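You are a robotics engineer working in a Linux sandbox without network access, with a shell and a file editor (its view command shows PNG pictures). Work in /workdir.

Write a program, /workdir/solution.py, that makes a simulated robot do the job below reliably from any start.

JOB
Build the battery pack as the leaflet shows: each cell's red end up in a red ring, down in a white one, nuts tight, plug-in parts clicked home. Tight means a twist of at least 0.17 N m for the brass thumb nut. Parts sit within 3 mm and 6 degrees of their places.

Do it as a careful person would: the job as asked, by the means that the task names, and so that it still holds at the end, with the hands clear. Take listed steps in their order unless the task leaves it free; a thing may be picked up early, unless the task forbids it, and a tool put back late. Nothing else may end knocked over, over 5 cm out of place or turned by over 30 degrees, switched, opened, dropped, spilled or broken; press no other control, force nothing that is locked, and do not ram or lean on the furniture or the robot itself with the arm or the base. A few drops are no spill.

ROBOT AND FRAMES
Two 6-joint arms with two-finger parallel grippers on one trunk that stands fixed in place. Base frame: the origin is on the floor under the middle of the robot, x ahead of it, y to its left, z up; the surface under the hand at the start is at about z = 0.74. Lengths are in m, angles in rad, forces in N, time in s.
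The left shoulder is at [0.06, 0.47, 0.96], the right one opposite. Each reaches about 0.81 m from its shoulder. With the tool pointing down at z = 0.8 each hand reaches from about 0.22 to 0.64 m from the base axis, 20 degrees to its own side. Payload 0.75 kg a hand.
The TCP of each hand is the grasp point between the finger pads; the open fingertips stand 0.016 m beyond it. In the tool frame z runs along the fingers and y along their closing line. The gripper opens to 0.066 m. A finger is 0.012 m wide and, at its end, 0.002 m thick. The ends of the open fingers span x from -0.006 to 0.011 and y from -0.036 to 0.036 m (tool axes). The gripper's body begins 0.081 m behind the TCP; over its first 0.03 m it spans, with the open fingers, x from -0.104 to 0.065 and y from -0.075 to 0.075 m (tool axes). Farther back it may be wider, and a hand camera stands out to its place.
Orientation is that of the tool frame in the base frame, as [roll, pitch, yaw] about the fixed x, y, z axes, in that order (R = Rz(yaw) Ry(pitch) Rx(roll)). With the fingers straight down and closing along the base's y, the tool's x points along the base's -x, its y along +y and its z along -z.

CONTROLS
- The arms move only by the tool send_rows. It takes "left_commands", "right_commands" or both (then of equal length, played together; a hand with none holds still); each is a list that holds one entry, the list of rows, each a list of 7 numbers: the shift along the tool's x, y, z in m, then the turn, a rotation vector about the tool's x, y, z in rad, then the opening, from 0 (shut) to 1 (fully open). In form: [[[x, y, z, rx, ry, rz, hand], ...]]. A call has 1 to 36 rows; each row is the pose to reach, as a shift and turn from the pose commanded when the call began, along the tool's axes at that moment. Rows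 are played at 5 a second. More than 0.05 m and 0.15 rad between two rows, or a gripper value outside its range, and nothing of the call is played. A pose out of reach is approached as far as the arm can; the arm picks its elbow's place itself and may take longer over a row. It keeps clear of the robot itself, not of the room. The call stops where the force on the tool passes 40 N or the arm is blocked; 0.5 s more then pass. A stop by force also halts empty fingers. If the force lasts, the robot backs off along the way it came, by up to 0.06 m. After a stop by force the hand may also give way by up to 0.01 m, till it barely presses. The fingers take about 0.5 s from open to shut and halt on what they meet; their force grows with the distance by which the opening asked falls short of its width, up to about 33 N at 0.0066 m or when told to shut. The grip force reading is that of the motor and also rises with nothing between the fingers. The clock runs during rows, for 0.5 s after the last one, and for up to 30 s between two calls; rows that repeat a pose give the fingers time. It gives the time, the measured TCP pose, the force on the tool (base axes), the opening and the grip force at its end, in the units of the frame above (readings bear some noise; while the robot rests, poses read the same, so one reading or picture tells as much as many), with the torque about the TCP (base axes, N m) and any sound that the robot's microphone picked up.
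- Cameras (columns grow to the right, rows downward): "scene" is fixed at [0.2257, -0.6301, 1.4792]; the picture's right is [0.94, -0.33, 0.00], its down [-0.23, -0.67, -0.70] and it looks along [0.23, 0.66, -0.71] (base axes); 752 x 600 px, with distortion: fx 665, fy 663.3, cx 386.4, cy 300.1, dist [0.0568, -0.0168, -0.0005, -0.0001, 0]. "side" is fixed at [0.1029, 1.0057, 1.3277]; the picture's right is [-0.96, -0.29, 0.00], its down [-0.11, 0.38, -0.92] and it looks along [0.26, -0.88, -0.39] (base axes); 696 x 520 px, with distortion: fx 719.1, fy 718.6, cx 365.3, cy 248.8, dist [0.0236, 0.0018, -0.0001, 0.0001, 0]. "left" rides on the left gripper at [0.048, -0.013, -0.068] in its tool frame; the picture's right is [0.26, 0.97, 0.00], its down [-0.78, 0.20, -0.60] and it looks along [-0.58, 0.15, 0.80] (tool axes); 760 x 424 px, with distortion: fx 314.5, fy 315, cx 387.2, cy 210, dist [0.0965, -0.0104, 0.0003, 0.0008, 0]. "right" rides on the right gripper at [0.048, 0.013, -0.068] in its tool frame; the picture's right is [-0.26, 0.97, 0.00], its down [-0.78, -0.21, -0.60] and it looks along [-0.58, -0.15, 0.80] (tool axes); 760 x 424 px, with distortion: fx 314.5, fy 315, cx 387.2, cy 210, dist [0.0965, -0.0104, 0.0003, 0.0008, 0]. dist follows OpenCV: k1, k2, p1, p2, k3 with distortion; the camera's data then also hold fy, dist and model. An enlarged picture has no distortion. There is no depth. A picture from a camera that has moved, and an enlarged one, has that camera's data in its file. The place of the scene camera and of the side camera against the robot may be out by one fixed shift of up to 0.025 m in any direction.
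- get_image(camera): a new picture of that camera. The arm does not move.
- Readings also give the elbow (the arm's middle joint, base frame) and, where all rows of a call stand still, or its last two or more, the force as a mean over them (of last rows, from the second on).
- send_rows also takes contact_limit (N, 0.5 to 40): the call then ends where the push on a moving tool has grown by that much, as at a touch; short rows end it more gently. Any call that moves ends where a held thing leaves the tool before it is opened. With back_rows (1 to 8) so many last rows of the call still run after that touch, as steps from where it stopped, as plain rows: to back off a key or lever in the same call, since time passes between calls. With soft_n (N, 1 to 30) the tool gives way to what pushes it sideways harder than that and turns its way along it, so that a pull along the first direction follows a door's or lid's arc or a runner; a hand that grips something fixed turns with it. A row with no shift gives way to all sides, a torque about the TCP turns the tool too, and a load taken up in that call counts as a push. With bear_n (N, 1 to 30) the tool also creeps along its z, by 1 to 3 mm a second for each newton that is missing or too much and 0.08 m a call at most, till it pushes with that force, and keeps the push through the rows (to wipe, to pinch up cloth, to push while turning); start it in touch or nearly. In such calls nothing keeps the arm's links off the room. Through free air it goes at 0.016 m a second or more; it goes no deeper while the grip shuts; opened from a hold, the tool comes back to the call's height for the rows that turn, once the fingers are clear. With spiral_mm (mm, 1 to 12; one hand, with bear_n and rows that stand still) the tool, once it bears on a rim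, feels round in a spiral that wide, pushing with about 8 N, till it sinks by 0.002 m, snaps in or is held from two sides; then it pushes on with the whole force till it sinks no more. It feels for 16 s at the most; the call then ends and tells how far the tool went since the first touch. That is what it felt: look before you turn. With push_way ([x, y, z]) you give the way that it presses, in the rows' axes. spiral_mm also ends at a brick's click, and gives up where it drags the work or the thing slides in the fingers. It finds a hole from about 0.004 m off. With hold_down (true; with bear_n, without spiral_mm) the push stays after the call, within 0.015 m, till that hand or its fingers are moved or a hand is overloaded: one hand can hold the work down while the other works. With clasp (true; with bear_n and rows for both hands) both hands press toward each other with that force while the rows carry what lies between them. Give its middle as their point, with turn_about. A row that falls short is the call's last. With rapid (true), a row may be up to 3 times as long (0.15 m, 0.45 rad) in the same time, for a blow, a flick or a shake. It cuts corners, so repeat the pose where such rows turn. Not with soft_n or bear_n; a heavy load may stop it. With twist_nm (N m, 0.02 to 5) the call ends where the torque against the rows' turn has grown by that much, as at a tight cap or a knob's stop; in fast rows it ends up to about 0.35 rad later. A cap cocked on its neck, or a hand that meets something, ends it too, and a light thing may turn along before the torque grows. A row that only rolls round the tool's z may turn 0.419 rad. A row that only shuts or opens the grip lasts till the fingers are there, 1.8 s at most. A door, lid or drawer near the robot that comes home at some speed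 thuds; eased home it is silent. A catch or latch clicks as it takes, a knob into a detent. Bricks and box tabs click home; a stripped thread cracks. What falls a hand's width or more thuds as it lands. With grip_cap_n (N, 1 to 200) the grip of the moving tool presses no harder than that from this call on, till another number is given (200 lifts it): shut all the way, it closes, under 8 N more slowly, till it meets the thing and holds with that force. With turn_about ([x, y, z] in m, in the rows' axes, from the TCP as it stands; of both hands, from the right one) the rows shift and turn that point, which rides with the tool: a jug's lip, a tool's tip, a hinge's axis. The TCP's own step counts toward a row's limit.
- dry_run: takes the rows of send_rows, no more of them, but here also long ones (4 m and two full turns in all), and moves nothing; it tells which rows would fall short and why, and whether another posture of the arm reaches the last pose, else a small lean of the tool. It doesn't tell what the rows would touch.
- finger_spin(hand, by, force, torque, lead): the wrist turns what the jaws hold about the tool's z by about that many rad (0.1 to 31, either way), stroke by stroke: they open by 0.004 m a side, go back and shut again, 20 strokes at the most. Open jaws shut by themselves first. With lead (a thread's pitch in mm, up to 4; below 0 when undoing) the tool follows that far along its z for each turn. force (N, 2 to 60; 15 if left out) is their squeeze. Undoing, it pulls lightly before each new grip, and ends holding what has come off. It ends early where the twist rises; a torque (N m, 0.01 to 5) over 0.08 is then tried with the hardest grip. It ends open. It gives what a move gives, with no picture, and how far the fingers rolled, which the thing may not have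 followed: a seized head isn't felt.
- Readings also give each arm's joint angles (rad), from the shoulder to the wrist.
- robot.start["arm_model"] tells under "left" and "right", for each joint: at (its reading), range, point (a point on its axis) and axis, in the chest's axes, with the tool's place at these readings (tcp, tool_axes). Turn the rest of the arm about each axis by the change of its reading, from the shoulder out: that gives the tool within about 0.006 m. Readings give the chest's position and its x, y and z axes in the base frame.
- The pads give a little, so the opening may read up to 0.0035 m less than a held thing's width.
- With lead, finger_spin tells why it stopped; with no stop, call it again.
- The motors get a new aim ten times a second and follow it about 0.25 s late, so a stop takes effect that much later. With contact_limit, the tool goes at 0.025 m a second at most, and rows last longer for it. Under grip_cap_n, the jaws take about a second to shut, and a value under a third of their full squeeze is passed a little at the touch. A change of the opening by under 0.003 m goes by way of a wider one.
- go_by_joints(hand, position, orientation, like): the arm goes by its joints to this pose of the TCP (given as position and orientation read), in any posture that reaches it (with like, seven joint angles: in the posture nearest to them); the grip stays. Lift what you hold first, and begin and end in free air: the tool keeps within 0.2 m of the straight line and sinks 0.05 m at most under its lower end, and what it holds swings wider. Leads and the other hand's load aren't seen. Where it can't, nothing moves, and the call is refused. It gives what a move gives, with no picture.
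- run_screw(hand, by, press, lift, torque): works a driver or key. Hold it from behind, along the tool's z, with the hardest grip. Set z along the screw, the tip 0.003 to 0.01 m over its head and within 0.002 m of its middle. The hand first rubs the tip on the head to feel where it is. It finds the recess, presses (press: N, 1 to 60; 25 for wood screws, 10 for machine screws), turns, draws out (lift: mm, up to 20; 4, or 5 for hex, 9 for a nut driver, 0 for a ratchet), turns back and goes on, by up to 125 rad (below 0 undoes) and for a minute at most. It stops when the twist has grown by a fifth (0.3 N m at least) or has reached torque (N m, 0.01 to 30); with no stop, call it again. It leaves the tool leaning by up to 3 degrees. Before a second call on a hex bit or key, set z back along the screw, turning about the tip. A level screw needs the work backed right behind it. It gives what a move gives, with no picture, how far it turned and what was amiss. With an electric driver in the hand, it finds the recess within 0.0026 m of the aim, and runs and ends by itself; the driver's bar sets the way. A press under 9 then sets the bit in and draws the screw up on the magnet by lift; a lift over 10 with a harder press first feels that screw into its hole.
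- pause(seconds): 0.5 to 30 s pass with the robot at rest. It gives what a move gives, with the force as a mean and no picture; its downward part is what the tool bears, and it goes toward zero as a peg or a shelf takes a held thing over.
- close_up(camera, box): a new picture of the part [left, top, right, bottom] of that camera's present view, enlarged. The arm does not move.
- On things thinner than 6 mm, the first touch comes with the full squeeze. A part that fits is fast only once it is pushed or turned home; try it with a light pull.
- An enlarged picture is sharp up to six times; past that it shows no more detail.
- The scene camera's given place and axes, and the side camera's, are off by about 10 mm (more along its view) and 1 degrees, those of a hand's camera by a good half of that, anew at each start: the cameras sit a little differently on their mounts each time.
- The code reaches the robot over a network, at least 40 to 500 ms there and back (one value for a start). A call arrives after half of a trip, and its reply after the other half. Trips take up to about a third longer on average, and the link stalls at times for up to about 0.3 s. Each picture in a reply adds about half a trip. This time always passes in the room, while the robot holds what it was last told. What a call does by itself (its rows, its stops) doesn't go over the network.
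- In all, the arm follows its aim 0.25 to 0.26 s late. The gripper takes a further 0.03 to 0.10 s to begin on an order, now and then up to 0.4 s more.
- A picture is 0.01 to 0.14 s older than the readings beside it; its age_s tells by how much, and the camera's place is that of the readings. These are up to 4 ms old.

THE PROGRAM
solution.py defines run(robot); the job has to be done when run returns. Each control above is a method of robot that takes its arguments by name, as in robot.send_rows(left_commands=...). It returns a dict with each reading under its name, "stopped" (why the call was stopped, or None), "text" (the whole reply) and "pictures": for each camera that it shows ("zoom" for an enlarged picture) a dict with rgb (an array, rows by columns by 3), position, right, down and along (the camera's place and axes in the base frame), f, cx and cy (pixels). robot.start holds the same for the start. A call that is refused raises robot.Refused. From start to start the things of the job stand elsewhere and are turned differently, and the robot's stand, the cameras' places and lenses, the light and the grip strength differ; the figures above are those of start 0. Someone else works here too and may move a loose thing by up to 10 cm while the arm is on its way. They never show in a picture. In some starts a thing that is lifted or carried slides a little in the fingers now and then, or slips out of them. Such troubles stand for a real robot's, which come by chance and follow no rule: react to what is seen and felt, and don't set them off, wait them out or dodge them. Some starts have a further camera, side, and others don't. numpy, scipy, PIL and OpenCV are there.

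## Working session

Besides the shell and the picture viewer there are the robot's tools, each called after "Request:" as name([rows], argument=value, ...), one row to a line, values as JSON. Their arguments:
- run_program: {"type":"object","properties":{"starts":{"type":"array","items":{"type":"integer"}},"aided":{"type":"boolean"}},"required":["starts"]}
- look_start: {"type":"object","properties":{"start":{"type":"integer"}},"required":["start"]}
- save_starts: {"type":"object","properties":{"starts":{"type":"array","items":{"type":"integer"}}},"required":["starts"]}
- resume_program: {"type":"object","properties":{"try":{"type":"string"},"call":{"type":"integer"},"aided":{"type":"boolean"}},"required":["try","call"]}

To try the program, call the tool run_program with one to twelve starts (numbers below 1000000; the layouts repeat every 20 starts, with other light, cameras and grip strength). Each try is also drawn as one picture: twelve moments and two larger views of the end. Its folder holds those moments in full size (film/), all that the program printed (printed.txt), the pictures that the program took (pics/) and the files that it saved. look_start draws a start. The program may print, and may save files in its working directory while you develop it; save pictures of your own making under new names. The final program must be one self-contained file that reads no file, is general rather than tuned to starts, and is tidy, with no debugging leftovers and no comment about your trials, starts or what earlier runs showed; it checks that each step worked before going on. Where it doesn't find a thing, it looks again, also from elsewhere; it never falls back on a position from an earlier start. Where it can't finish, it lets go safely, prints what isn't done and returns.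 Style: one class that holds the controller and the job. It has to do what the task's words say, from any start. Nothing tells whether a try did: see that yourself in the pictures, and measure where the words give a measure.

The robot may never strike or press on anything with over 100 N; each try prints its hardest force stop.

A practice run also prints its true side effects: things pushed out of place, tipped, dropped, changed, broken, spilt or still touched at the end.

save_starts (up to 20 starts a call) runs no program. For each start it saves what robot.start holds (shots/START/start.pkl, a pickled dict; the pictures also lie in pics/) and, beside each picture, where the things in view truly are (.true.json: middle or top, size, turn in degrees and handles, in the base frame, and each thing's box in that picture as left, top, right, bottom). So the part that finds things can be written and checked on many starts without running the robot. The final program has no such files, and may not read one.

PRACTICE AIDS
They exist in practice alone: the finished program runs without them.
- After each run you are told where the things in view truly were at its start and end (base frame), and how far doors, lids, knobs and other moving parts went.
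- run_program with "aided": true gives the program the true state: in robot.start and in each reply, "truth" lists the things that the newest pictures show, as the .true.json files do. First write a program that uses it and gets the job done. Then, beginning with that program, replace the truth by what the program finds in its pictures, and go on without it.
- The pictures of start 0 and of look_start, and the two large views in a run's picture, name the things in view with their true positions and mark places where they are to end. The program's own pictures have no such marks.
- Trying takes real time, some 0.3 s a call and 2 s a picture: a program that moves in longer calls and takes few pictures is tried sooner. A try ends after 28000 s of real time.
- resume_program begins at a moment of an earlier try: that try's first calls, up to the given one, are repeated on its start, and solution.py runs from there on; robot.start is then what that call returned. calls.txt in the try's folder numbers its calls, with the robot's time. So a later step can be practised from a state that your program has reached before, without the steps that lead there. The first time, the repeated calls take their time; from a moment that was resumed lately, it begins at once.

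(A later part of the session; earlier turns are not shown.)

```bash
cd /workdir; cat src/p2_models.py; cat src/p4_arm.py
```

```text
# ---------------------------------------------------------------------------- the parts

COLOURS = {
    "mat": (132, 106, 74), "black": (36, 36, 38), "red": (185, 55, 52), "white": (190, 190, 186),
    "alloy": (165, 165, 170), "steel": (140, 138, 135), "yellow": (195, 160, 40), "teal": (55, 165, 170),
    "blue": (45, 80, 155), "sky": (50, 130, 205), "brass": (200, 155, 50), "copper": (200, 112, 58),
    "green": (50, 150, 65), "board": (160, 38, 36), "grey": (88, 90, 96),
}
OPPONENT = np.array([[1 / 3, 1 / 3, 1 / 3], [1.2, -1.2, 0], [0.5, 0.5, -1]], np.float32)
PAINTS = list(COLOURS)
PAINT_COLOURS = np.array([np.multiply(COLOURS[name], shade) for name in PAINTS for shade in (1, 0.68)]) @ OPPONENT.T


def disc(diameter, x=0, y=0):
    return tuple(MM * np.array([x, y, diameter / 2, diameter / 2, diameter / 2]))


def oblong(long_side, short_side, x=0, y=0, corner=0):
    return tuple(MM * np.array([x, y, long_side / 2, short_side / 2, corner]))


def rim(shape, spacing):
    """Points along a shape's rim, with its direction at each."""
    x, y, half_x, half_y, corner = shape
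    if corner >= max(half_x, half_y):
        angle = np.linspace(0, 2 * np.pi, int(max(12, 2 * np.pi * corner / spacing)), endpoint=False)
        out = np.c_[np.cos(angle), np.sin(angle)]
        return out * corner + (x, y), out[:, ::-1] * (-1, 1)
    points, ways = [], []
    for way, half, aside in (((1, 0), half_x, half_y), ((0, 1), half_y, half_x)):
        number = int(max(2, 2 * (half - corner) / spacing))
        along = ((np.arange(number) + 0.5) / number * 2 - 1) * (half - corner - 0.3 * MM)
        for side in (1, -1):
            points.append(np.outer(along, way) + side * aside * np.array(way[::-1]) + (x, y))
            ways.append(np.tile(way, (number, 1)))
    return np.concatenate(points), np.concatenate(ways)


def solid(paint, shape, bottom, top, holes=(), edges="top bottom walls holes"):
    """An upright prism; edges names those of its edges that are looked for in pictures."""
    return Record(paint=paint, shape=shape, bottom=bottom * MM, top=top * MM, holes=list(holes), edges=edges)


def mark(paint, shape, height, holes=()):
    return solid(paint, shape, height - 0.05, height + 0.05, holes, "top holes")


def model(spacing, *solids):
    """A part made of prisms, with points on its edges every so many millimetres."""
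    points, ways, outer = [np.zeros((0, 3))], [np.zeros((0, 3))], []
    for piece in solids:
        rims = [(piece.shape, getattr(piece, face)) for face in ("top", "bottom") if face in piece.edges]
        rims += [(hole, piece.top) for hole in piece.holes if "holes" in piece.edges]
        for shape, height in rims:
            flat, way = rim(shape, spacing * MM)
            points.append(np.c_[flat, np.full(len(flat), height)])
            ways.append(np.c_[way, np.zeros(len(way))])
        number = int(max(2, (piece.top - piece.bottom) / (spacing * MM))) * ("walls" in piece.edges)
        piece.levels = piece.bottom + (np.arange(number) + 0.5) / max(number, 1) * (piece.top - piece.bottom)
        outer += [(x, y, z) for x, y in rim(piece.shape, 8 * MM)[0] for z in (piece.bottom, piece.top)]
    return Record(solids=solids, points=np.concatenate(points), ways=np.concatenate(ways),
                  corners=np.array(outer), radius=length(outer).max() + 4 * MM)


POCKETS = [(x, y) for x in (-43, -17, 17, 43) for y in (-17, 17)]
STUDS = (-72, 72)
RING_LEVEL = 32


def holder_model(ring_paints):
    return model(
        2.5, solid("alloy", oblong(171.2, 95.3), 0, 9.3, edges="top bottom"),
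        solid("black", oblong(117.7, 65.5, corner=4), 9.3, RING_LEVEL, [disc(19, *pocket) for pocket in POCKETS],
              "top bottom walls"),
        solid("yellow", oblong(22, 11.8, -62, -40, 1), 9.3, 18.1),
        *(mark(paint, disc(25, *pocket), RING_LEVEL, [disc(21, *pocket)]) for paint, pocket in zip(ring_paints, POCKETS)),
        *(solid("steel", disc(12, x), 9.3, 61.5, edges="top walls") for x in STUDS),
        *(solid("steel", disc(5.9, x), 61.5, 105, edges="walls") for x in STUDS))


MODELS = {
    "cell": model(1.5, solid("teal", disc(18.25), -31.5, 31.5),
                  solid("red", disc(15), 31.5, 32.3, edges="top"), solid("steel", disc(6.8), 32.3, 32.8, edges="top"),
                  solid("steel", disc(12.7), -32.2, -31.5, edges="bottom")),
    "grid": model(2.5, solid("white", oblong(164, 59, corner=5), 0.15, 7.85,
                             [disc(19.1, *pocket) for pocket in POCKETS] + [disc(7, x) for x in STUDS]),
                  *(solid("white", disc(5, x), 7.85, 21, edges="top walls") for x, _ in POCKETS[::2])),
    "plate": model(1.5, solid("copper", oblong(44, 52, corner=4), 0, 2.8, [disc(6.1, x) for x in (-13, 13)]),
                   solid("black", oblong(10.4, 41.3), 2.8, 14.7)),
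    "cover": model(2, solid("blue", oblong(164, 59, corner=5), 0.15, 7.85,
                            [disc(6.9, x) for x in STUDS] + [disc(5.2, -0.6, -14.1)]),
                   mark("white", oblong(40.2, 9.1, -33.9, -18), 7.9),
                   solid("black", oblong(37.2, 9.1, 33.3, 8), 7.85, 17),
                   solid("black", oblong(20.6, 7.1, -36, 8), 7.85, 17)),
    "nut": model(1.5, solid("brass", disc(23.6), 3, 12.3, [disc(6.4)]), solid("brass", disc(14), 0, 3, edges="")),
    "board": model(1.2, solid("board", oblong(45, 30), -1.6, 0), solid("alloy", oblong(30, 9.8, 0, 8), 0, 8),
                   solid("black", oblong(11, 5, -7, -8), 0, 1.5, edges="top"),
                   solid("black", oblong(5.5, 4.5, 11, -8), 0, 1.5, edges="top")),
    "fuse": model(1, solid("sky", oblong(18.2, 5), 6.7, 18.6), solid("steel", oblong(14.5, 1), 0, 6.7, edges="")),
    "probe": model(1.2, solid("green", disc(12.8), 26, 43.5), solid("steel", disc(4), 0, 26, edges="walls")),
}

# How high above the mat a part's frame lies in the supply, and what it rests on there (in its own frame).
REST = {"cell": 9.3, "grid": 10, "plate": 0, "cover": 10, "nut": 0, "board": 13.5, "fuse": 4, "probe": 2}
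RAILS = model(3, *(solid("mat", oblong(6, 70, x), -10, 0) for x in (-60, 60)))
STANDS = {"grid": RAILS, "cover": RAILS,
          "board": model(3, solid("grey", oblong(40, 14), -13.5, -5)),
          "fuse": model(3, solid("grey", oblong(25.4, 11.9), -4, 5.9)),
          "probe": model(3, solid("grey", oblong(17.6, 17.6), -2, 24.7))}


def holds(width, places, bearings):
    """Ways to grip a part: the width between the pads, their middle (mm) and the hand's bearing, in the part's frame."""
    return [(width * MM, MM * np.array(middle), yaw * DEG) for middle in places for yaw in bearings]


ALL_ROUND = range(0, 360, 15)
HOLDS = {
    "grid": holds(59, [(0, 0, 4.5)], (0, 180)),
    "cover": holds(59, [(0, 0, 4.5)], (0, 180)),
    "plate": holds(10.4, [(0, y, 11.5) for y in (0, 11, -11)], (90, 270)) + holds(41.3, [(0, 0, 11)], (0, 180)),
    "nut": holds(23.6, [(0, 0, 8.5)], ALL_ROUND),
    "board": holds(30, [(0, 8, 7)], (90, 270)) + holds(9.8, [(0, 8, 7)], (0, 180)),
    "fuse": holds(18.2, [(0, 0, 15)], (90, 270)) + holds(5, [(0, 0, 15)], (0, 180)),
    "probe": holds(12.8, [(0, 0, 36)], ALL_ROUND),
}


def fitting(base, turns, entry, points):
    """How a part goes in: what carries it, the turns (degrees) that leave it the same, how high above its seat it
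    first meets anything, and the points of it (mm) that have to line up."""
    return Record(base=base, turns=np.array(turns) * DEG, entry=entry * MM, points=MM * np.array(points, float))


FITTINGS = {
    "cell": fitting("holder", ALL_ROUND, 22, [(0, 0, 32)]),
    "grid": fitting("holder", (0, 180), 43, [(x, 0, 0) for x in STUDS]),
    "plate": fitting("grid", (0, 180), 9, [(x, 0, 0) for x in (-13, 13)]),
    "cover": fitting("holder", (0,), 15, [(x, 0, 0) for x in STUDS]),
    "nut": fitting("holder", ALL_ROUND, 7, [(0, 0, 0)]),
    "board": fitting("cover", (0,), 6, [(x, 8, -6) for x in (-15, 15)]),
    "fuse": fitting("cover", (0, 180), 7, [(x, 0, 0) for x in (-5, 5)]),
    "probe": fitting("cover", ALL_ROUND, 26, [(0, 0, 0)]),
}
# The seats that follow the cells', in the leaflet's order, each in the frame of what carries it (mm).
SEATS = [("grid", (0, 0, 62)), ("plate", (-30, 0, 13)), ("plate", (30, 0, 13)), ("cover", (0, 0, 90)),
         ("nut", (STUDS[0], 0, 98)), ("nut", (STUDS[1], 0, 98)),
         ("board", (33.3, 0, 21)), ("fuse", (-36, 8, 10.3)), ("probe", (-0.6, -14.1, -18))]


def corners(body):
    return place(body.pose, body.model.corners)


def clearance(points, bodies):
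    """The least distance from the points to the bodies, below zero where they go in."""
    least = np.inf
    for body in bodies:
        local = place(inverse(body.pose), points[length(points - body.pose[:3, 3]) < body.model.radius + 0.05])
        for piece in body.model.solids if len(local) else ():
            x, y, half_x, half_y, corner = piece.shape
            out = np.abs(local[:, :2] - (x, y)) - (half_x - corner, half_y - corner)
            aside = length(np.maximum(out, 0)) + np.minimum(out.max(1), 0) - corner
            out = np.c_[aside, np.maximum(piece.bottom - local[:, 2], local[:, 2] - piece.top)]
            least = min(least, (length(np.maximum(out, 0)) + np.minimum(out.max(1), 0)).min())
    return least
# ---------------------------------------------------------------------------- arms and hands
# An arm's six angles are the waist's bearing, the dips of shoulder and elbow, the forearm's roll, the
# wrist's dip and its roll. A hand's frame has the tool's axes and lies midway between the fingertips.

FLANGE = np.array([[0, 0, 1], [0, 1, 0], [-1, 0, 0]], float)
TIPS = frame(MM * np.array([3, 0, 16]))
SPAN = 66 * MM
PAD = 5 * MM
ERROR_SIZES = np.r_[DEG * np.array([2, 2, 2, 3, 3, 5]), [8 * MM] * 3, [1.5 * DEG] * 3, [2 * MM] * 3, [0.6 * DEG] * 3]


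def pointing(position, yaw, tilt):
    """A hand that points down, leans towards the bearing yaw and closes across that bearing."""
    return frame(position, turn(yaw * EZ) @ turn((np.pi - tilt) * EY))


def cell_hold(tilt):
    """The hand's pose, in the frame of a standing cell, that holds it by its upper end."""
    return pointing(23 * MM * EZ, 0, tilt) @ frame(PAD * EZ)


def make_chain(description, chest):
    """An arm's shoulder, link lengths and joint limits, from the robot's description of it."""
    at, limits, points, axes = (np.array(description[key], float)[[0, 1, 3, 4, 5, 6]]
                                for key in ("at", "range", "point", "axis"))
    tool = frame(description["tcp"], squared(description["tool_axes"]))
    chain = Record(shoulder=place(chest, points[1]), limits=None,
                   links=length(np.diff([points[1], points[2], points[4], tool[:3, 3]], axis=0)))
    angles = joint_angles(chain, chest @ tool)
    signs = np.sign([axis @ turn_vector(forward(chain, angles + nudge) @ inverse(forward(chain, angles)))
                     for axis, nudge in zip(axes @ chest[:3, :3].T, 0.01 * np.eye(6))])
    chain.limits = np.sort(angles + signs * (limits.T - at), axis=0)
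    return chain


def forward(chain, angles):
    upper = turn(angles[0] * EZ) @ turn(angles[1] * EY)
    fore = upper @ turn(angles[2] * EY)
    hand = fore @ turn(angles[3] * EX) @ turn(angles[4] * EY) @ turn(angles[5] * EX)
    return frame(chain.shoulder + chain.links @ [upper[:, 0], fore[:, 0], hand[:, 0]], hand @ FLANGE)


def joint_angles(chain, tool):
    """The angles, elbow up, that bring the tool to this pose or as near as the stretched arm gets."""
    upper, fore, hand = chain.links
    wrist = tool[:3, 3] - hand * tool[:3, 2] - chain.shoulder
    bend = np.arccos(np.clip((wrist @ wrist - upper ** 2 - fore ** 2) / (2 * upper * fore), -1, 1))
    dip = np.arctan2(-wrist[2], length(wrist[:2])) - np.arctan2(fore * np.sin(bend), upper + fore * np.cos(bend))
    rest = (turn(bearing(wrist) * EZ) @ turn((dip + bend) * EY)).T @ tool[:3, :3] @ FLANGE.T
    return np.array([bearing(wrist), dip, bend, np.arctan2(rest[1, 0], -rest[2, 0]),
                     np.arccos(np.clip(rest[0, 0], -1, 1)), np.arctan2(rest[0, 1], rest[0, 2])])


def ease(chain, angles):
    """How far (rad) the angles keep from the joints' limits, a stretched elbow and a straight wrist."""
    return min((angles - chain.limits[0]).min(), (chain.limits[1] - angles).min(),
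               angles[2] - 0.3, angles[4] - 0.35, 1.9 - abs(angles[3]))


def error_frames(chain, errors):
    """The displacements of an arm's foot and of its hand that are part of its eighteen errors."""
    return motion(errors[6:12], chain.shoulder), motion(errors[12:], np.zeros(3)) @ TIPS


def hand_pose(chain, errors, angles):
    foot, hand = error_frames(chain, errors)
    return foot @ forward(chain, angles + errors[:6]) @ hand


def hand_angles(chain, errors, pose):
    foot, hand = error_frames(chain, errors)
    return joint_angles(chain, inverse(foot) @ pose @ inverse(hand)) - errors[:6]


def box_points(low, high, spacing):
    """Points on the faces of a box."""
    grid = np.stack(np.meshgrid(*(np.linspace(a, b, 2 + int((b - a) / spacing)) for a, b in zip(low, high))), -1)
    grid = grid.reshape(-1, 3)
    return grid[((grid == low) | (grid == high)).any(1)]


# One finger in mm, with y counted outwards from its pad.
FINGER = np.concatenate([box_points((-5 + 0.362 * z, -0.1 * z, z), (5 - 0.2 * z, 2.2 - 0.44 * z, z), 3 - 0.15 * z)
                         for z in (0, -2, -4, -7, -10, -14, -18, -23, -30, -38, -48, -60)])
KNUCKLE = np.array([(15.9 + 10.5 * np.cos(angle), y, -69.6 + 10.5 * np.sin(angle))
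                    for angle in np.arange(12) * np.pi / 6 for y in (6, 29.5)])
FINGER_EDGES = (((4.96, 0.07, 0), (-4.96, 0.07, 0), (0, 0, -16), 6),
                ((-4.96, 0.07, 0), (-23.06, 5.1, -50), (0, 3, -16), 20),
                ((4.96, 2.2, 0), (10.96, 15.4, -30), (0, 0, -16), 14))
PALM = MM * np.r_[box_points((-107, -75, -127), (62, 75, -97), 20), box_points((25, -30, -97), (62, 30, -78), 15)]


def on_finger(points, side, width):
    return (MM * np.array(points, float) + width / 2 * EY) * (1, side, 1)


def hand_points(width):
    return np.concatenate([PALM] + [on_finger(points, side, width) for points in (FINGER, KNUCKLE) for side in (1, -1)])
```

```bash
cd /workdir; cat src/p6_control.py
```

```text
# ---------------------------------------------------------------------------- the job

TABLE = 0.74
COUNTS = {"cell": 8, "grid": 1, "plate": 2, "cover": 1, "nut": 2, "board": 1, "fuse": 1, "probe": 1}

APPROACH, RELEASE = 5 * MM, 2.5 * MM
LOOKOUT = {"grid": -60 * MM, "cover": -60 * MM}
# For each joint (rad): how far the command has to lead it against gravity and against friction, the step
# below which friction is left alone, and how freely it is used to take out a small miss.
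SAG = 1e-3 * np.array([0, -16, -8, 0, 0, 0])
FRICTION = 1e-3 * np.array([1.5, 10.5, 7.5, 4, 3, 3])
RUN_UP = 1e-3 * np.array([4, 10, 12, 12, 14, 14])


class PackBuilder:
    """Drives the two arms by what their cameras show and builds the pack."""

    def __init__(self, robot):
        self.robot, start = robot, robot.start
        chest = frame(start["chest position"], squared(start["chest axes"]))
        self.left, self.right = self.arms = [
            Record(side=side, chain=make_chain(start["arm_model"][side], chest), errors=np.zeros(18),
                   eye=None, lens=None, mat=COLOURS["mat"], held=None, grip=None, opening=SPAN, adrift=True)
            for side in ("left", "right")]
        self.take_readings(start)
        for arm in self.arms:
            arm.camera = inverse(arm.tool) @ make_view(start["pictures"][arm.side]).pose
        self.level, self.holder, self.last_seen = TABLE, None, None
        self.parts, self.stands = [], []

    # ------------------------------------------------------------------------ readings and rows

    def call(self, control, **arguments):
        reply = getattr(self.robot, control)(**arguments)
        self.take_readings(reply)
        for arm in self.arms:
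            if arm.held and arm.width < arm.held_width - 3 * MM:
                part, arm.held, arm.adrift = arm.held, None, True
                self.forget(part, "slipped from the fingers")
        return reply

    def forget(self, part, why):
        """Drop a part from what is known, so that it is looked for again."""
        self.parts = [other for other in self.parts if other is not part]
        self.last_seen = part.pose[:3, 3]
        raise RuntimeError(f"the {part.kind} {why}")

    def take_readings(self, reply):
        for arm in self.arms:
            if arm.side + "_position" in reply:
                axes = Rotation.from_euler("xyz", reply[arm.side + "_orientation"]).as_matrix()
                arm.width, arm.joints = reply[arm.side + "_gripper_width"], list(reply[arm.side + "_joint angles"])
                self.update_pose(arm, frame(reply[arm.side + "_position"], axes))

    def update_pose(self, arm, tool):
        arm.tool, arm.angles = tool, joint_angles(arm.chain, tool)
        arm.pose = hand_pose(arm.chain, arm.errors, arm.angles)
        if arm.held:
            arm.held.pose = arm.pose @ arm.grip

    def other(self, arm):
        return self.left if arm is self.right else self.right

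    def angles_for(self, arm, pose):
        return hand_angles(arm.chain, arm.errors, pose)

    def ease_at(self, arm, *poses):
        return min(ease(arm.chain, self.angles_for(arm, pose)) for pose in poses)

    def send(self, arm, aims, **options):
        """Play tool poses as rows."""
        for first in range(0, len(aims), 36):
            changes = [inverse(arm.sent) @ aim for aim in aims[first:first + 36]]
            rows = [np.r_[change[:3, 3], turn_vector(change), arm.opening / SPAN].tolist() for change in changes]
            reply = self.call("send_rows", **{arm.side + "_commands": [rows]}, **options)
            arm.sent = aims[first:first + 36][-1]
            if reply["stopped"] or "bear_n" in options:
                arm.sent, arm.adrift = self.led(arm, arm.angles), True
                break
        return reply

    def take_aim(self, arm):
        """Make the commanded pose known, at the start or after the robot has steered by itself. Needs free air."""
        arm.sag, arm.ways, arm.adrift = SAG.copy(), np.zeros(6), False
        arm.sent = forward(arm.chain, arm.angles + arm.sag)
        self.call("go_by_joints", hand=arm.side, position=arm.sent[:3, 3].tolist(), like=arm.joints,
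                  orientation=Rotation.from_matrix(arm.sent[:3, :3]).as_euler("xyz").tolist())

    def led(self, arm, angles):
        """The pose to command so that the soft joints come to these angles."""
        return forward(arm.chain, angles + arm.sag + arm.ways * FRICTION)

    def drive(self, arm, path, learn=1, **options):
        """Take the arm through these angles; that share of what it falls short by goes into later moves."""
        aims, last = [], arm.angles
        for angles in path:
            moves = np.abs(angles - last) > RUN_UP / 4
            arm.ways, last = np.where(moves, np.sign(angles - last), arm.ways), np.where(moves, angles, last)
            aims.append(self.led(arm, angles))
        reply = self.send(arm, aims + aims[-1:], **options)
        if not reply["stopped"]:
            arm.sag = (arm.sag + learn * (path[-1] - arm.angles)).clip(SAG - 0.03, SAG + 0.03)
        return reply

    def line(self, start, end, stride):
        """Poses along the straight way between two poses."""
        step = offset(start, end)
        number = int(max(length(step[:3]) / stride, length(step[3:]) / min(0.11, 8 * stride))) + 1
        return [motion(step * k / number, start[:3, 3]) @ start for k in range(1, number + 1)]

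    def sweep(self, arm, start, end, stride):
        """Poses on a straight way, with the hand turning as the joints allow."""
        first, last = self.angles_for(arm, start), self.angles_for(arm, end)
        turning = [hand_pose(arm.chain, arm.errors, angles) for angles in np.linspace(first, last, 9)]
        angle = 8 * max(length(offset(a, b)[3:]) for a, b in zip(turning, turning[1:]))
        number = int(max((length(end[:3, 3] - start[:3, 3]) + 0.1 * angle) / stride, 3.3 * 0.1 * angle / stride)) + 1
        return [frame(position, hand_pose(arm.chain, arm.errors, angles)[:3, :3]) for position, angles in
                zip(np.linspace(start[:3, 3], end[:3, 3], number + 1), np.linspace(first, last, number + 1))][1:]

    def glide(self, arm, goal, stride=6 * MM, **options):
        path = [self.angles_for(arm, pose) for pose in self.line(arm.pose, goal, stride)]
        return self.drive(arm, path, **options)

    def settle(self, arm, goal, tolerance, points=np.zeros((1, 3)), back=EZ):
        """Bring points that go with the hand to where the goal has them, above all sideways.

        Every try comes in from behind with each joint running the same way, so friction misleads all tries alike."""
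        end = self.angles_for(arm, goal)
        run_up = self.angles_for(arm, frame(8 * MM * back) @ goal) - end
        run_up = np.copysign(np.maximum(np.abs(run_up), RUN_UP), run_up)
        start = hand_pose(arm.chain, arm.errors, end + run_up)
        for attempt in range(7):
            path = [self.angles_for(arm, pose) for pose in self.line(arm.pose, start, 8 * MM)]
            self.drive(arm, path + [end + share * run_up for share in (1, 0.65, 0.3, 0)], 1 if attempt == 0 else 0.7)
            miss = place(goal, points) - place(arm.pose, points)
            self.note("  settle", arm.side, length(np.cross(miss, back)).max() / MM, steps(goal @ inverse(arm.pose), place(arm.pose, points).mean(0)) / U6)
            if length(np.cross(miss, back)).max() < tolerance and abs((miss @ back).mean()) < tolerance + 1 * MM:
                return True
        return False

    def rest(self, arm, width=None, **options):
        """Stay put with no joint pulling either way, and set the opening."""
        arm.ways = np.zeros(6)
        arm.opening = arm.opening if width is None else float(np.clip(width, 0, SPAN))
        return self.send(arm, [self.led(arm, arm.angles)] * (1 if width is None else 5), **options)

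    # ------------------------------------------------------------------------ getting about

    def bodies(self, *but):
        known = [self.holder] * (self.holder is not None) + self.stands + self.parts
        return [body for body in known if not any(body is skipped for skipped in but)]

    def room(self, pose, points, *but):
        """How far points that go with a hand at this pose keep from the mat and from all on it."""
        points = place(pose, points)
        return min(points[:, 2].min() - self.level, clearance(points, self.bodies(*but)), 0.05)

    def travel(self, arm, goal, alone=True):
        """Take the hand and what it holds to a pose in free air, over whatever is in the way."""
        if arm.adrift:
            self.take_aim(arm)
        points = hand_points(max(arm.width, arm.opening))
        if arm.held:
            points = np.r_[points, place(arm.grip, arm.held.model.corners)]
        carried = [each.held for each in self.arms]
        top = max(arm.pose[2, 3], goal[2, 3])
        routes = [(arm.pose, goal)] + [tuple(raised(end, top + rise - end[2, 3]) for end in (arm.pose, goal))
                                       for rise in np.arange(0, 0.2, 0.02)]
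        for start, end in routes:
            crossing = [start] + self.sweep(arm, start, end, 12 * MM)
            if all(self.room(pose, points, *carried) > 14 * MM for pose in crossing):
                break
        else:
            raise RuntimeError("there is no free way for the hand")
        other = self.other(arm)
        gap = min(length(place(pose, -0.11 * EZ) - place(other.pose, -0.11 * EZ)) for pose in crossing)
        if alone and gap < 0.29:
            self.park(other)
        poses = self.line(arm.pose, start, 20 * MM) if start[2, 3] > arm.pose[2, 3] else []
        poses += self.sweep(arm, start, end, 35 * MM) + (self.line(end, goal, 20 * MM) if end[2, 3] > goal[2, 3] else [])
        reply = self.drive(arm, [self.angles_for(arm, pose) for pose in poses])
        if reply["stopped"] or length(offset(arm.pose, goal)[:3]) > 25 * MM:
            raise RuntimeError(f"the {arm.side} hand was held up ({reply['stopped']})")

    def park(self, arm):
        shoulder = arm.chain.shoulder
        goal = pointing([shoulder[0] + 0.3, 0.72 * shoulder[1], self.level + 0.2], 0, 0)
        if arm.held:
            goal[:3, :3] = arm.pose[:3, :3]
        if length(goal[:3, 3] - arm.pose[:3, 3]) > 20 * MM:
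            self.travel(arm, goal, alone=False)

    def outward(self, arm, point):
        return bearing(point - arm.chain.shoulder)

    def vantage(self, arm, point, yaw, tilt, distance, ahead=18 * DEG, aside=0):
        """The hand's pose from which its camera sees the point clear of the fingers."""
        pose = pointing(0, yaw, tilt)
        sight = unit(np.array([-np.tan(ahead), np.tan(aside), 1]))
        pose[:3, 3] = point - pose[:3, :3] @ (arm.eye[:3, 3] + distance * sight)
        return pose

    def face(self, arm, point, yaws, distance, least_tilt=0):
        """Bring the camera to look at the point, from one of the yaws and as steeply as the arm can."""
        for tilt in np.arange(least_tilt, 50 * DEG, 5 * DEG):
            for yaw in yaws:
                goal = self.vantage(arm, point, yaw, tilt, distance)
                if self.ease_at(arm, goal) > 0.2 and self.room(goal, hand_points(arm.opening)) > 15 * MM:
                    self.travel(arm, goal)
                    return True
        return False

    # ------------------------------------------------------------------------ looking

    def look(self, arm, points=None, margin=10 * MM):
        """A picture from the hand's camera, enlarged to the points if there are any."""
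        if points is not None:
            local = place(inverse(arm.pose @ arm.eye), points)
            flat = (local[:, :2] / np.maximum(local[:, 2:], 0.02)).clip(-1.2, 1.2)
            pixels = arm.lens.centre + arm.lens.focal * flat * (1 + arm.lens.bulge * length(flat)[:, None] ** 2)
            half = np.maximum(np.ptp(pixels, axis=0) / 2 + arm.lens.focal * margin / local[:, 2].mean(), arm.lens.size / 11)
            middle = (pixels.min(0) + pixels.max(0)) / 2
            box = np.r_[(middle - half).clip(0, arm.lens.size * 0.8), (middle + half).clip(arm.lens.size * 0.2, arm.lens.size)]
            picture = self.call("close_up", camera=arm.side, box=box.astype(int).tolist())["pictures"]["zoom"]
        else:
            picture = self.call("get_image", camera=arm.side)["pictures"][arm.side]
        view = make_view(picture)
        self.update_pose(arm, view.pose @ inverse(arm.camera))
        view.pose = arm.pose @ arm.eye
        for each in self.arms:
            if (place(inverse(view.pose), place(each.pose, on_finger(KNUCKLE, 1, 0)))[:, 2] > 0.02).all() or each is arm:
                hide_fingers(view, each.pose, each.width)
        return view

    def fit(self, view, bodies, spread, doubt=None, pivot=None):
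        """Fit the bodies to the view and, where it bears that out, move them there."""
        pivot = bodies[0].pose[:3, 3] if pivot is None else pivot
        result = align(view, bodies, self.bodies(*bodies), pivot, spread, doubt)
        result.good = result.share > 0.45 and result.count > 12
        self.note("fit", view.name, bodies[0].kind, result.share, round(result.count), steps(result.change, pivot) / U6, np.sqrt(np.diag(result.spread)) / U6)
        for body in bodies if result.good else ():
            body.pose = result.change @ body.pose
        return result

    def find_camera(self, arm):
        """Learn from the fingers in a picture how the camera sits on the hand."""
        for attempt in range(4):
            picture = self.call("get_image", camera=arm.side)["pictures"][arm.side]
            view = make_view(picture)
            view.pose = inverse(TIPS) @ arm.camera
            hand, share = fit_fingers(view, arm.width)
            if share > 0.6:
                arm.eye = inverse(hand) @ view.pose
                arm.lens = Record(focal=view.focal, centre=view.centre, bulge=picture["dist"][0],
                                  size=np.array(view.usable.shape[::-1]))
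                return
            self.travel(arm, pointing([0.3 + 0.03 * attempt, 0.4 * arm.chain.shoulder[1], self.level + 0.2], 0, 0))
        raise RuntimeError(f"the {arm.side} camera does not show the fingers")

    def spots(self, near=None):
        """Places on the table to look at, row by row or outwards from a point."""
        spots = [np.array([x, y, self.level]) for x in (0.38, 0.5, 0.29) for y in (0.2, 0.1, 0, -0.13, -0.27, -0.38, 0.3)]
        return spots if near is None else sorted(spots, key=lambda spot: length(spot + 0.06 * EX - near))

    def find_holder(self):
        arm = self.right
        for spot in self.spots(np.array([0.55, -0.02, self.level])):
            if not self.face(arm, spot, [0, self.outward(arm, spot)], 0.33):
                continue
            view = self.look(arm)
            guess = Record(kind="holder", model=holder_model(["white"] * 8), pose=holder_guess(view, self.level))
            if guess.pose is None or not self.fit(view, [guess], leeway(12, 4), (12 * MM, 4 * DEG * EZ)).good:
                continue
            self.holder = read_holder(view, guess.pose)
            if self.holder:
                self.holder.pose = upright(self.holder.pose[:3, 3], bearing(self.holder.pose[:3, 0]))
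                return
        raise RuntimeError("the holder was not found")

    def calibrate(self, arm, number):
        """Learn the arm's errors from views of the holder in widely different postures."""
        centre, sights = place(self.holder.pose, 25 * MM * EZ), []
        goals = [self.vantage(arm, centre, self.outward(arm, centre) + yaw * DEG, tilt * DEG, distance, aside=aside * DEG)
                 for yaw in range(-75, 76, 15) for tilt in (-10, 0, 10, 20, 30, 40)
                 for distance in (0.23, 0.28, 0.33) for aside in (-25, 0, 25)]
        goals = [goal for goal in goals if self.ease_at(arm, goal) > 0.2 and 0.14 < goal[2, 3] - self.level < 0.25
                 and goal[0, 3] < centre[0] + 0.02 and goal[1, 3] * np.sign(arm.chain.shoulder[1]) > -0.06]
        postures = np.array([self.angles_for(arm, goal) for goal in goals]) * (3, 2, 2, 1, 1, 0.6)
        order = [length(postures - postures.mean(0)).argmin()]
        while len(order) < min(number + 4, len(goals)):
            order.append(length(postures[:, None] - postures[order]).min(1).argmax())
        for index in order[:1] + sorted(order[1:number], key=lambda k: postures[k, 5]) + order[number:]:
            self.travel(arm, goals[index])
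            doubt = (35 * MM, 9 * DEG * EZ) if not sights else (15 * MM, 4 * DEG * EZ)
            view, seen = self.look(arm, corners(self.holder), doubt[0]), Record(**vars(self.holder))
            result = align(view, [seen], [], centre, leeway(20, 5), doubt)
            self.note("cal", arm.side, round(result.share, 2), steps(result.change, centre) / np.r_[[MM] * 3, [DEG] * 3])
            if result.share > 0.5:
                seen.pose = result.change @ seen.pose
                lever = np.eye(6)
                lever[:3, 3:] = np.cross(arm.pose[:3, 3] - centre, np.eye(3))
                sights.append(Record(angles=arm.angles, hand=inverse(seen.pose) @ arm.pose, weight=np.linalg.inv(
                    np.linalg.cholesky(lever @ result.spread @ lever.T + leeway(0.2, 0.08)))))
                self.solve_errors(arm, sights)
                centre = place(self.holder.pose, 25 * MM * EZ)
                colours = colours_at(view, place(seen.pose, np.insert(rim(oblong(190, 115), 5 * MM)[0], 2, 0, axis=1)))
                arm.mat = np.median(colours, axis=0) if len(sights) == 1 else arm.mat
            if len(sights) == number:
                return
        if len(sights) < 4:
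            raise RuntimeError(f"the {arm.side} camera does not show the holder well enough")

    def solve_errors(self, arm, sights):
        """Fit the arm's errors to the sights; the right arm's also settle where the holder stands."""
        sizes = np.r_[ERROR_SIZES, np.array([0.05, 0.05, 0.05, 0, 0, 0.2]) * (arm is self.right)]
        holder = self.holder.pose

        def misses(scaled):
            values = scaled * sizes
            moved = motion(values[18:], holder[:3, 3]) @ holder
            return np.concatenate([sight.weight @ offset(hand_pose(arm.chain, values[:18], sight.angles), moved @ sight.hand)
                                   for sight in sights] + [scaled])

        result = least_squares(misses, np.r_[arm.errors / ERROR_SIZES, np.zeros(6)], loss="soft_l1", f_scale=3, max_nfev=8)
        self.note("rms", np.sqrt((result.fun[:-24] ** 2).mean()).round(2))
        values = result.x * sizes
        arm.errors, self.holder.pose = values[:18], motion(values[18:], holder[:3, 3]) @ holder
        self.level = self.holder.pose[2, 3]
        self.update_pose(arm, arm.tool)

    def missing(self, kind):
        return COUNTS[kind] - sum(part.kind == kind for part in self.parts)

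    def survey(self, arm):
        """Take note of the parts in the hand's view that are not known yet."""
        view = self.look(arm)
        for kind in COUNTS:
            for pose in sightings(view, kind, self.level, arm.mat) if self.missing(kind) else ():
                if clearance(pose[None, :3, 3], [self.holder] + self.parts) < 6 * MM:
                    continue
                trials = [Record(kind=kind, model=MODELS[kind], pose=pose @ upright(0, yaw), seat=None)
                          for yaw in ((0, np.pi) if kind in ("cover", "board") else (0,))]
                results = [self.fit(view, [trial], leeway((4, 4, 1), (0.5, 0.5, 8)), (6 * MM, 5 * DEG * EZ)) for trial in trials]
                result, part = max(zip(results, trials), key=lambda pair: pair[0].share)
                self.note("seen", kind, part.pose[:3, 3] / MM, round(bearing(part.pose[:3, 1]) / DEG), [round(r.share, 2) for r in results])
                if result.good and self.missing(kind):
                    self.parts.append(part)
                    if kind in STANDS:
                        self.stands.append(Record(model=STANDS[kind], pose=part.pose))

    def search_parts(self, kinds, near=None):
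        """Look over the table until no part of these kinds is missing; tells whether that came about."""
        for swing in (0, 1):
            for spot in self.spots(near):
                if not any(self.missing(kind) for kind in kinds):
                    return True
                arm = self.left if spot[1] > 0 else self.right
                if not arm.held and self.face(arm, spot, [swing * self.outward(arm, spot)], 0.33 - 0.05 * swing):
                    self.survey(arm)
        return not any(self.missing(kind) for kind in kinds)

    def prepare(self):
        for arm in self.arms:
            self.find_camera(arm)
        self.find_holder()
        self.calibrate(self.right, 8)
        self.calibrate(self.left, 6)
        self.search_parts(COUNTS)
```

```bash
cd /workdir; cat src/p7_work.py
```

```text
    # ------------------------------------------------------------------------ choosing grips

    def merit(self, arm, pose, width, bodies, rise=45 * MM):
        """How well a hand fits at this pose and above it: over 0 where it can be, 1 where it has room to spare."""
        freedom = (self.ease_at(arm, pose, raised(pose, rise)) - 0.1) / 0.3
        if freedom < 0:
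            return freedom
        points = place(pose, hand_points(width))
        return min(freedom, min(points[:, 2].min() - self.level, clearance(points, bodies)) / (2 * MM), 1)

    def best_goal(self, arm, part, grip, width, target):
        """The merit and the pose of the hand that best sets a part, so gripped, on the target."""
        bodies = self.bodies(part)
        goals = [target @ upright(0, yaw) @ inverse(grip) for yaw in FITTINGS[part.kind].turns]
        merits = [self.merit(arm, goal, width + 2 * RELEASE, bodies) - 0.05 * abs(self.angles_for(arm, goal)[5])
                  for goal in goals]
        return max(merits), goals[np.argmax(merits)]

    def best_hold(self, arm, part, target):
        """The grip with which the arm best takes an upright part from where it is to the target."""
        best = Record(merit=-np.inf)
        for tilt in np.arange(0, 43, 3) * DEG:
            for rank, (width, middle, yaw) in enumerate(HOLDS[part.kind]):
                grip = inverse(pointing(middle, yaw, tilt) @ frame(PAD * EZ))
                hand = part.pose @ inverse(grip)
                cost = 0.6 * tilt + 0.2 * (width != HOLDS[part.kind][0][0]) + 0.05 * abs(self.angles_for(arm, hand)[5])
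                if 1 - cost < best.merit:
                    continue
                merit = self.merit(arm, hand, min(width + 2 * APPROACH, SPAN), self.bodies(part))
                if merit - cost > max(best.merit, -0.5):
                    merit = min(merit, self.best_goal(arm, part, grip, width, target)[0])
                    if merit > 0 and merit - cost > best.merit:
                        best = Record(merit=merit - cost, grip=grip, width=width, tilt=tilt, yaw=yaw, middle=middle)
        return best

    # ------------------------------------------------------------------------ picking up

    def locate(self, arm, part):
        """Fit a loose part in an enlarged picture."""
        view = self.look(arm, corners(part))
        if not self.fit(view, [part], leeway((4, 4, 1.5), (0.7, 0.7, 8)), (7 * MM, 5 * DEG * EZ)).good:
            self.forget(part, "is not where it was")
        return view

    def squeeze(self, arm, part, width):
        """Shut the fingers on the part."""
        self.rest(arm, 0)
        self.note("gripped", part.kind, arm.width / MM)
        if not width - 4 * MM < arm.width < width + 2.5 * MM:
            raise RuntimeError(f"the fingers missed the {part.kind}")
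        arm.held, arm.held_width, arm.grip = part, arm.width, inverse(arm.pose) @ part.pose

    def pick(self, arm, part, hold, width):
        """Pick the part up; hold gives the hand's pose for the part's."""
        arm.opening = min(width + 2 * APPROACH, SPAN)
        self.travel(arm, raised(hold(part.pose), 40 * MM))
        self.locate(arm, part)
        goal = hold(part.pose)
        self.settle(arm, raised(goal, 20 * MM), 2.5 * MM)
        self.settle(arm, goal, 1.3 * MM)
        self.squeeze(arm, part, width)
        self.glide(arm, raised(arm.pose, 40 * MM))

    def let_go(self, arm, room):
        arm.held = None
        self.rest(arm, arm.held_width + 1.5 * MM + 2 * room)

    def check_grip(self, arm, view):
        """Measure in the view how the held part sits in the fingers."""
        part, axes = arm.held, arm.pose[:3, :3]
        result = self.fit(view, [part], leeway((2, 1, 2), (1.5, 5, 1.5), axes), (5 * MM, 6 * DEG * axes[:, 1]),
                          place(arm.pose, -PAD * EZ))
        if not result.good:
            raise RuntimeError(f"the {part.kind} is not seen in the fingers")
        arm.grip = inverse(arm.pose) @ part.pose
        self.note("grip", arm.grip[:3, 3] / MM, arm.grip[:3, 2] / DEG)

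    # ------------------------------------------------------------------------ cells

    def read_cell(self, arm, cell):
        """Look at one end of a lying cell and turn its frame so that z runs to the red end."""
        ahead = self.outward(arm, cell.pose[:3, 3])
        yaw = min((bearing(way * cell.pose[:3, 2]) for way in (1, -1)), key=lambda yaw: abs(wrapped(yaw - ahead)))
        for tilt in (20, 30):
            if self.face(arm, cell.pose[:3, 3], [yaw, yaw + 0.4, yaw - 0.4], 0.17, tilt * DEG):
                view = self.locate(arm, cell)
                end = red_end(view, cell)
                self.note("red end", end * cell.pose[:3, 2])
                if end:
                    cell.pose = cell.pose @ frame(axes=np.diag([1, end, end]))
                    return
        raise RuntimeError("the cell's red end was not made out")

    def hand_over(self, up, tilt):
        """Pass the cell from the left hand to the right one, which takes it by its upper end."""
        giver, taker, cell = self.left, self.right, self.left.held
        self.travel(giver, pointing([0.385, 0, self.level + 0.11], -94 * DEG, 54 * DEG) @ upright(0, np.pi))
        self.rest(giver)

        def hold():
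            axis = up * cell.pose[:3, 2]
            across = unit(np.cross(EZ, -axis))
            return frame(cell.pose[:3, 3], np.c_[np.cross(across, axis), across, axis]) @ cell_hold(tilt)

        taker.opening = 34 * MM
        self.travel(taker, hold() @ frame(-45 * MM * EZ), alone=False)
        view = self.look(taker, corners(cell))
        if not self.fit(view, [cell], leeway(5, 3), (10 * MM, 0 * EZ)).good:
            raise RuntimeError("the cell is not seen in the left hand")
        self.note("red end", red_end(view, cell), up)
        giver.grip, goal = inverse(giver.pose) @ cell.pose, hold()
        self.settle(taker, goal @ frame(-20 * MM * EZ), 3 * MM)
        self.settle(taker, goal, 1.5 * MM)
        self.squeeze(taker, cell, 18 * MM)
        self.let_go(giver, 8 * MM)
        self.glide(giver, giver.pose @ frame(-45 * MM * EZ))

    def fetch_cell(self, seat):
        """Get a cell into the right hand, the right way up for its seat."""
        up, target = int(np.sign(seat.local[2, 2])), self.target(seat)
        cell = min(self.loose("cell"), key=lambda part: part.pose[1, 3] + 2 * part.pose[0, 3])
        tilt = max(np.arange(5, 31, 5) * DEG, key=lambda tilt: self.best_goal(
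            self.right, cell, inverse(frame(axes=np.diag([1, up, up])) @ cell_hold(tilt)), 18 * MM, target)[0] - 0.6 * tilt)
        self.note("tilt", tilt / DEG)
        self.read_cell(self.left, cell)
        self.pick(self.left, cell, lambda pose: pointing(pose[:3, 3] - PAD * EZ, bearing(-up * pose[:3, 2]), 0), 18 * MM)
        self.hand_over(up, tilt)
        return self.right

    # ------------------------------------------------------------------------ setting in

    def list_seats(self):
        """All seats in the leaflet's order, the cells' from the farthest to the nearest."""
        seats = [Record(kind="cell", part=None, local=frame(MM * np.r_[pocket, 42.8], np.diag([1, up, up])))
                 for pocket, up in zip(POCKETS, np.where(np.array(self.holder.paints) == "red", 1, -1))]
        seats.sort(key=lambda seat: -length(self.target(seat)[:3, 3] - self.right.chain.shoulder))
        return seats + [Record(kind=kind, part=None, local=frame(MM * np.array(spot))) for kind, spot in SEATS]

    def loose(self, kind):
        return [part for part in self.parts if part.kind == kind and part.seat is None]

    def pack(self, *but):
        return [body for body in self.bodies(*but) if body is self.holder or getattr(body, "seat", None)]

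    def target(self, seat):
        return next(body for body in self.pack() if body.kind == FITTINGS[seat.kind].base).pose @ seat.local

    def sight_pack(self, view, pivot, *but):
        """The small motion that takes the pack from where it is reckoned to where the view shows it."""
        pack = self.pack(*but)
        result = align(view, pack, self.bodies(*pack), pivot, leeway(1.5, 0.3), (4 * MM, 0 * EZ))
        self.note("pack", view.name, result.share, round(result.count), steps(result.change, pivot) / U6, np.sqrt(np.diag(result.spread)) / U6)
        if result.share < 0.45:
            raise RuntimeError("the pack is not seen")
        return result.change

    def line_up(self, arm, seat, height):
        """Hold the part this high over its seat and look; gives the hand's pose that sets it in."""
        part, target = arm.held, self.target(seat)
        goal = self.best_goal(arm, part, arm.grip, arm.held_width, target)[1]
        target = goal @ arm.grip
        self.travel(arm, frame(LOOKOUT.get(seat.kind, 0) * EX) @ raised(goal, height))
        view = self.look(arm, np.r_[corners(part), place(target, part.model.corners), target[:3, 3] + 25 * MM * np.r_[np.eye(3), -np.eye(3)][[0, 1, 3, 4]]], 6 * MM)
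        self.check_grip(arm, view)
        return self.sight_pack(view, target[:3, 3]) @ target @ inverse(arm.grip)

    def insert(self, arm, seat):
        part, fitting = arm.held, FITTINGS[seat.kind]
        target = self.target(seat)
        clear = 80 * MM if seat.kind == "cell" else fitting.entry + 20 * MM
        goal = self.line_up(arm, seat, clear)
        points = place(arm.grip, fitting.points * (1, 1, -np.sign(target[2, 2])) if seat.kind == "cell" else fitting.points)
        if seat.kind == "cell":
            self.settle(arm, raised(goal, clear - 10 * MM), 2.5 * MM, points)
        self.settle(arm, raised(goal, fitting.entry + 10 * MM), 1.5 * MM, points)
        if seat.kind not in LOOKOUT:
            target = goal @ arm.grip
            near = place(goal, points)
            view = self.look(arm, np.r_[corners(part), near + 30 * MM * EX, near - 30 * MM * EX, near + 30 * MM * EY, near - 30 * MM * EY], 4 * MM)
            self.check_grip(arm, view)
            target = self.best_goal(arm, part, arm.grip, arm.held_width, self.target(seat))[1] @ arm.grip
            goal = self.sight_pack(view, target[:3, 3]) @ target @ inverse(arm.grip)
        self.settle(arm, raised(goal, fitting.entry + 3 * MM), 0.5 * MM, points)
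        for height in (fitting.entry - 6 * MM, -3 * MM):
            self.glide(arm, raised(goal, height), 3 * MM, learn=0)
            self.note("in", height / MM, steps(goal @ inverse(arm.pose), place(arm.pose, points).mean(0)) / U6, self.reply[arm.side + "_force"])
            if offset(raised(goal, max(height, 0)), arm.pose)[2] > 3.5 * MM:
                raise RuntimeError("stuck")
        return goal

    def leave(self, arm, seat):
        """Let go of a seated part, rise and check in a picture that it sits right."""
        part, target = arm.held, self.target(seat)
        self.let_go(arm, RELEASE)
        self.glide(arm, raised(arm.pose, 45 * MM), learn=0)
        if seat.kind in LOOKOUT:
            self.travel(arm, frame(LOOKOUT[seat.kind] * EX + 20 * MM * EZ) @ arm.pose)
        part.pose = min((target @ upright(0, yaw) for yaw in FITTINGS[seat.kind].turns), key=lambda pose: length(offset(pose, part.pose)[3:]))
        nominal = part.pose
        view = self.look(arm, corners(part), 20 * MM)
        view.pose = inverse(self.sight_pack(view, target[:3, 3], part)) @ view.pose
        result = self.fit(view, [part], leeway(1.5, 1.5), (4 * MM, 0 * EZ))
        miss = offset(nominal, part.pose)
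        if not result.good or length(miss[:3]) > 2.5 * MM:
            raise RuntimeError(f"the {part.kind} does not sit right")
        part.seat, seat.part = seat, part

    def fetch(self, arm, seat):
        part = min(self.loose(seat.kind), key=lambda part: length(part.pose[:3, 3] - self.holder.pose[:3, 3]))
        hold = self.best_hold(arm, part, self.target(seat))
        self.note("hold", vars(hold))
        self.pick(arm, part, lambda pose: pose @ inverse(hold.grip), hold.width)
        return arm

    def fill(self, seat):
        self.note("SEAT", seat.kind, seat.local[:3, 3] / MM, seat.local[2, 2])
        arm = self.fetch_cell(seat) if seat.kind == "cell" else self.fetch(self.right, seat)
        self.insert(arm, seat)
        self.leave(arm, seat)
```

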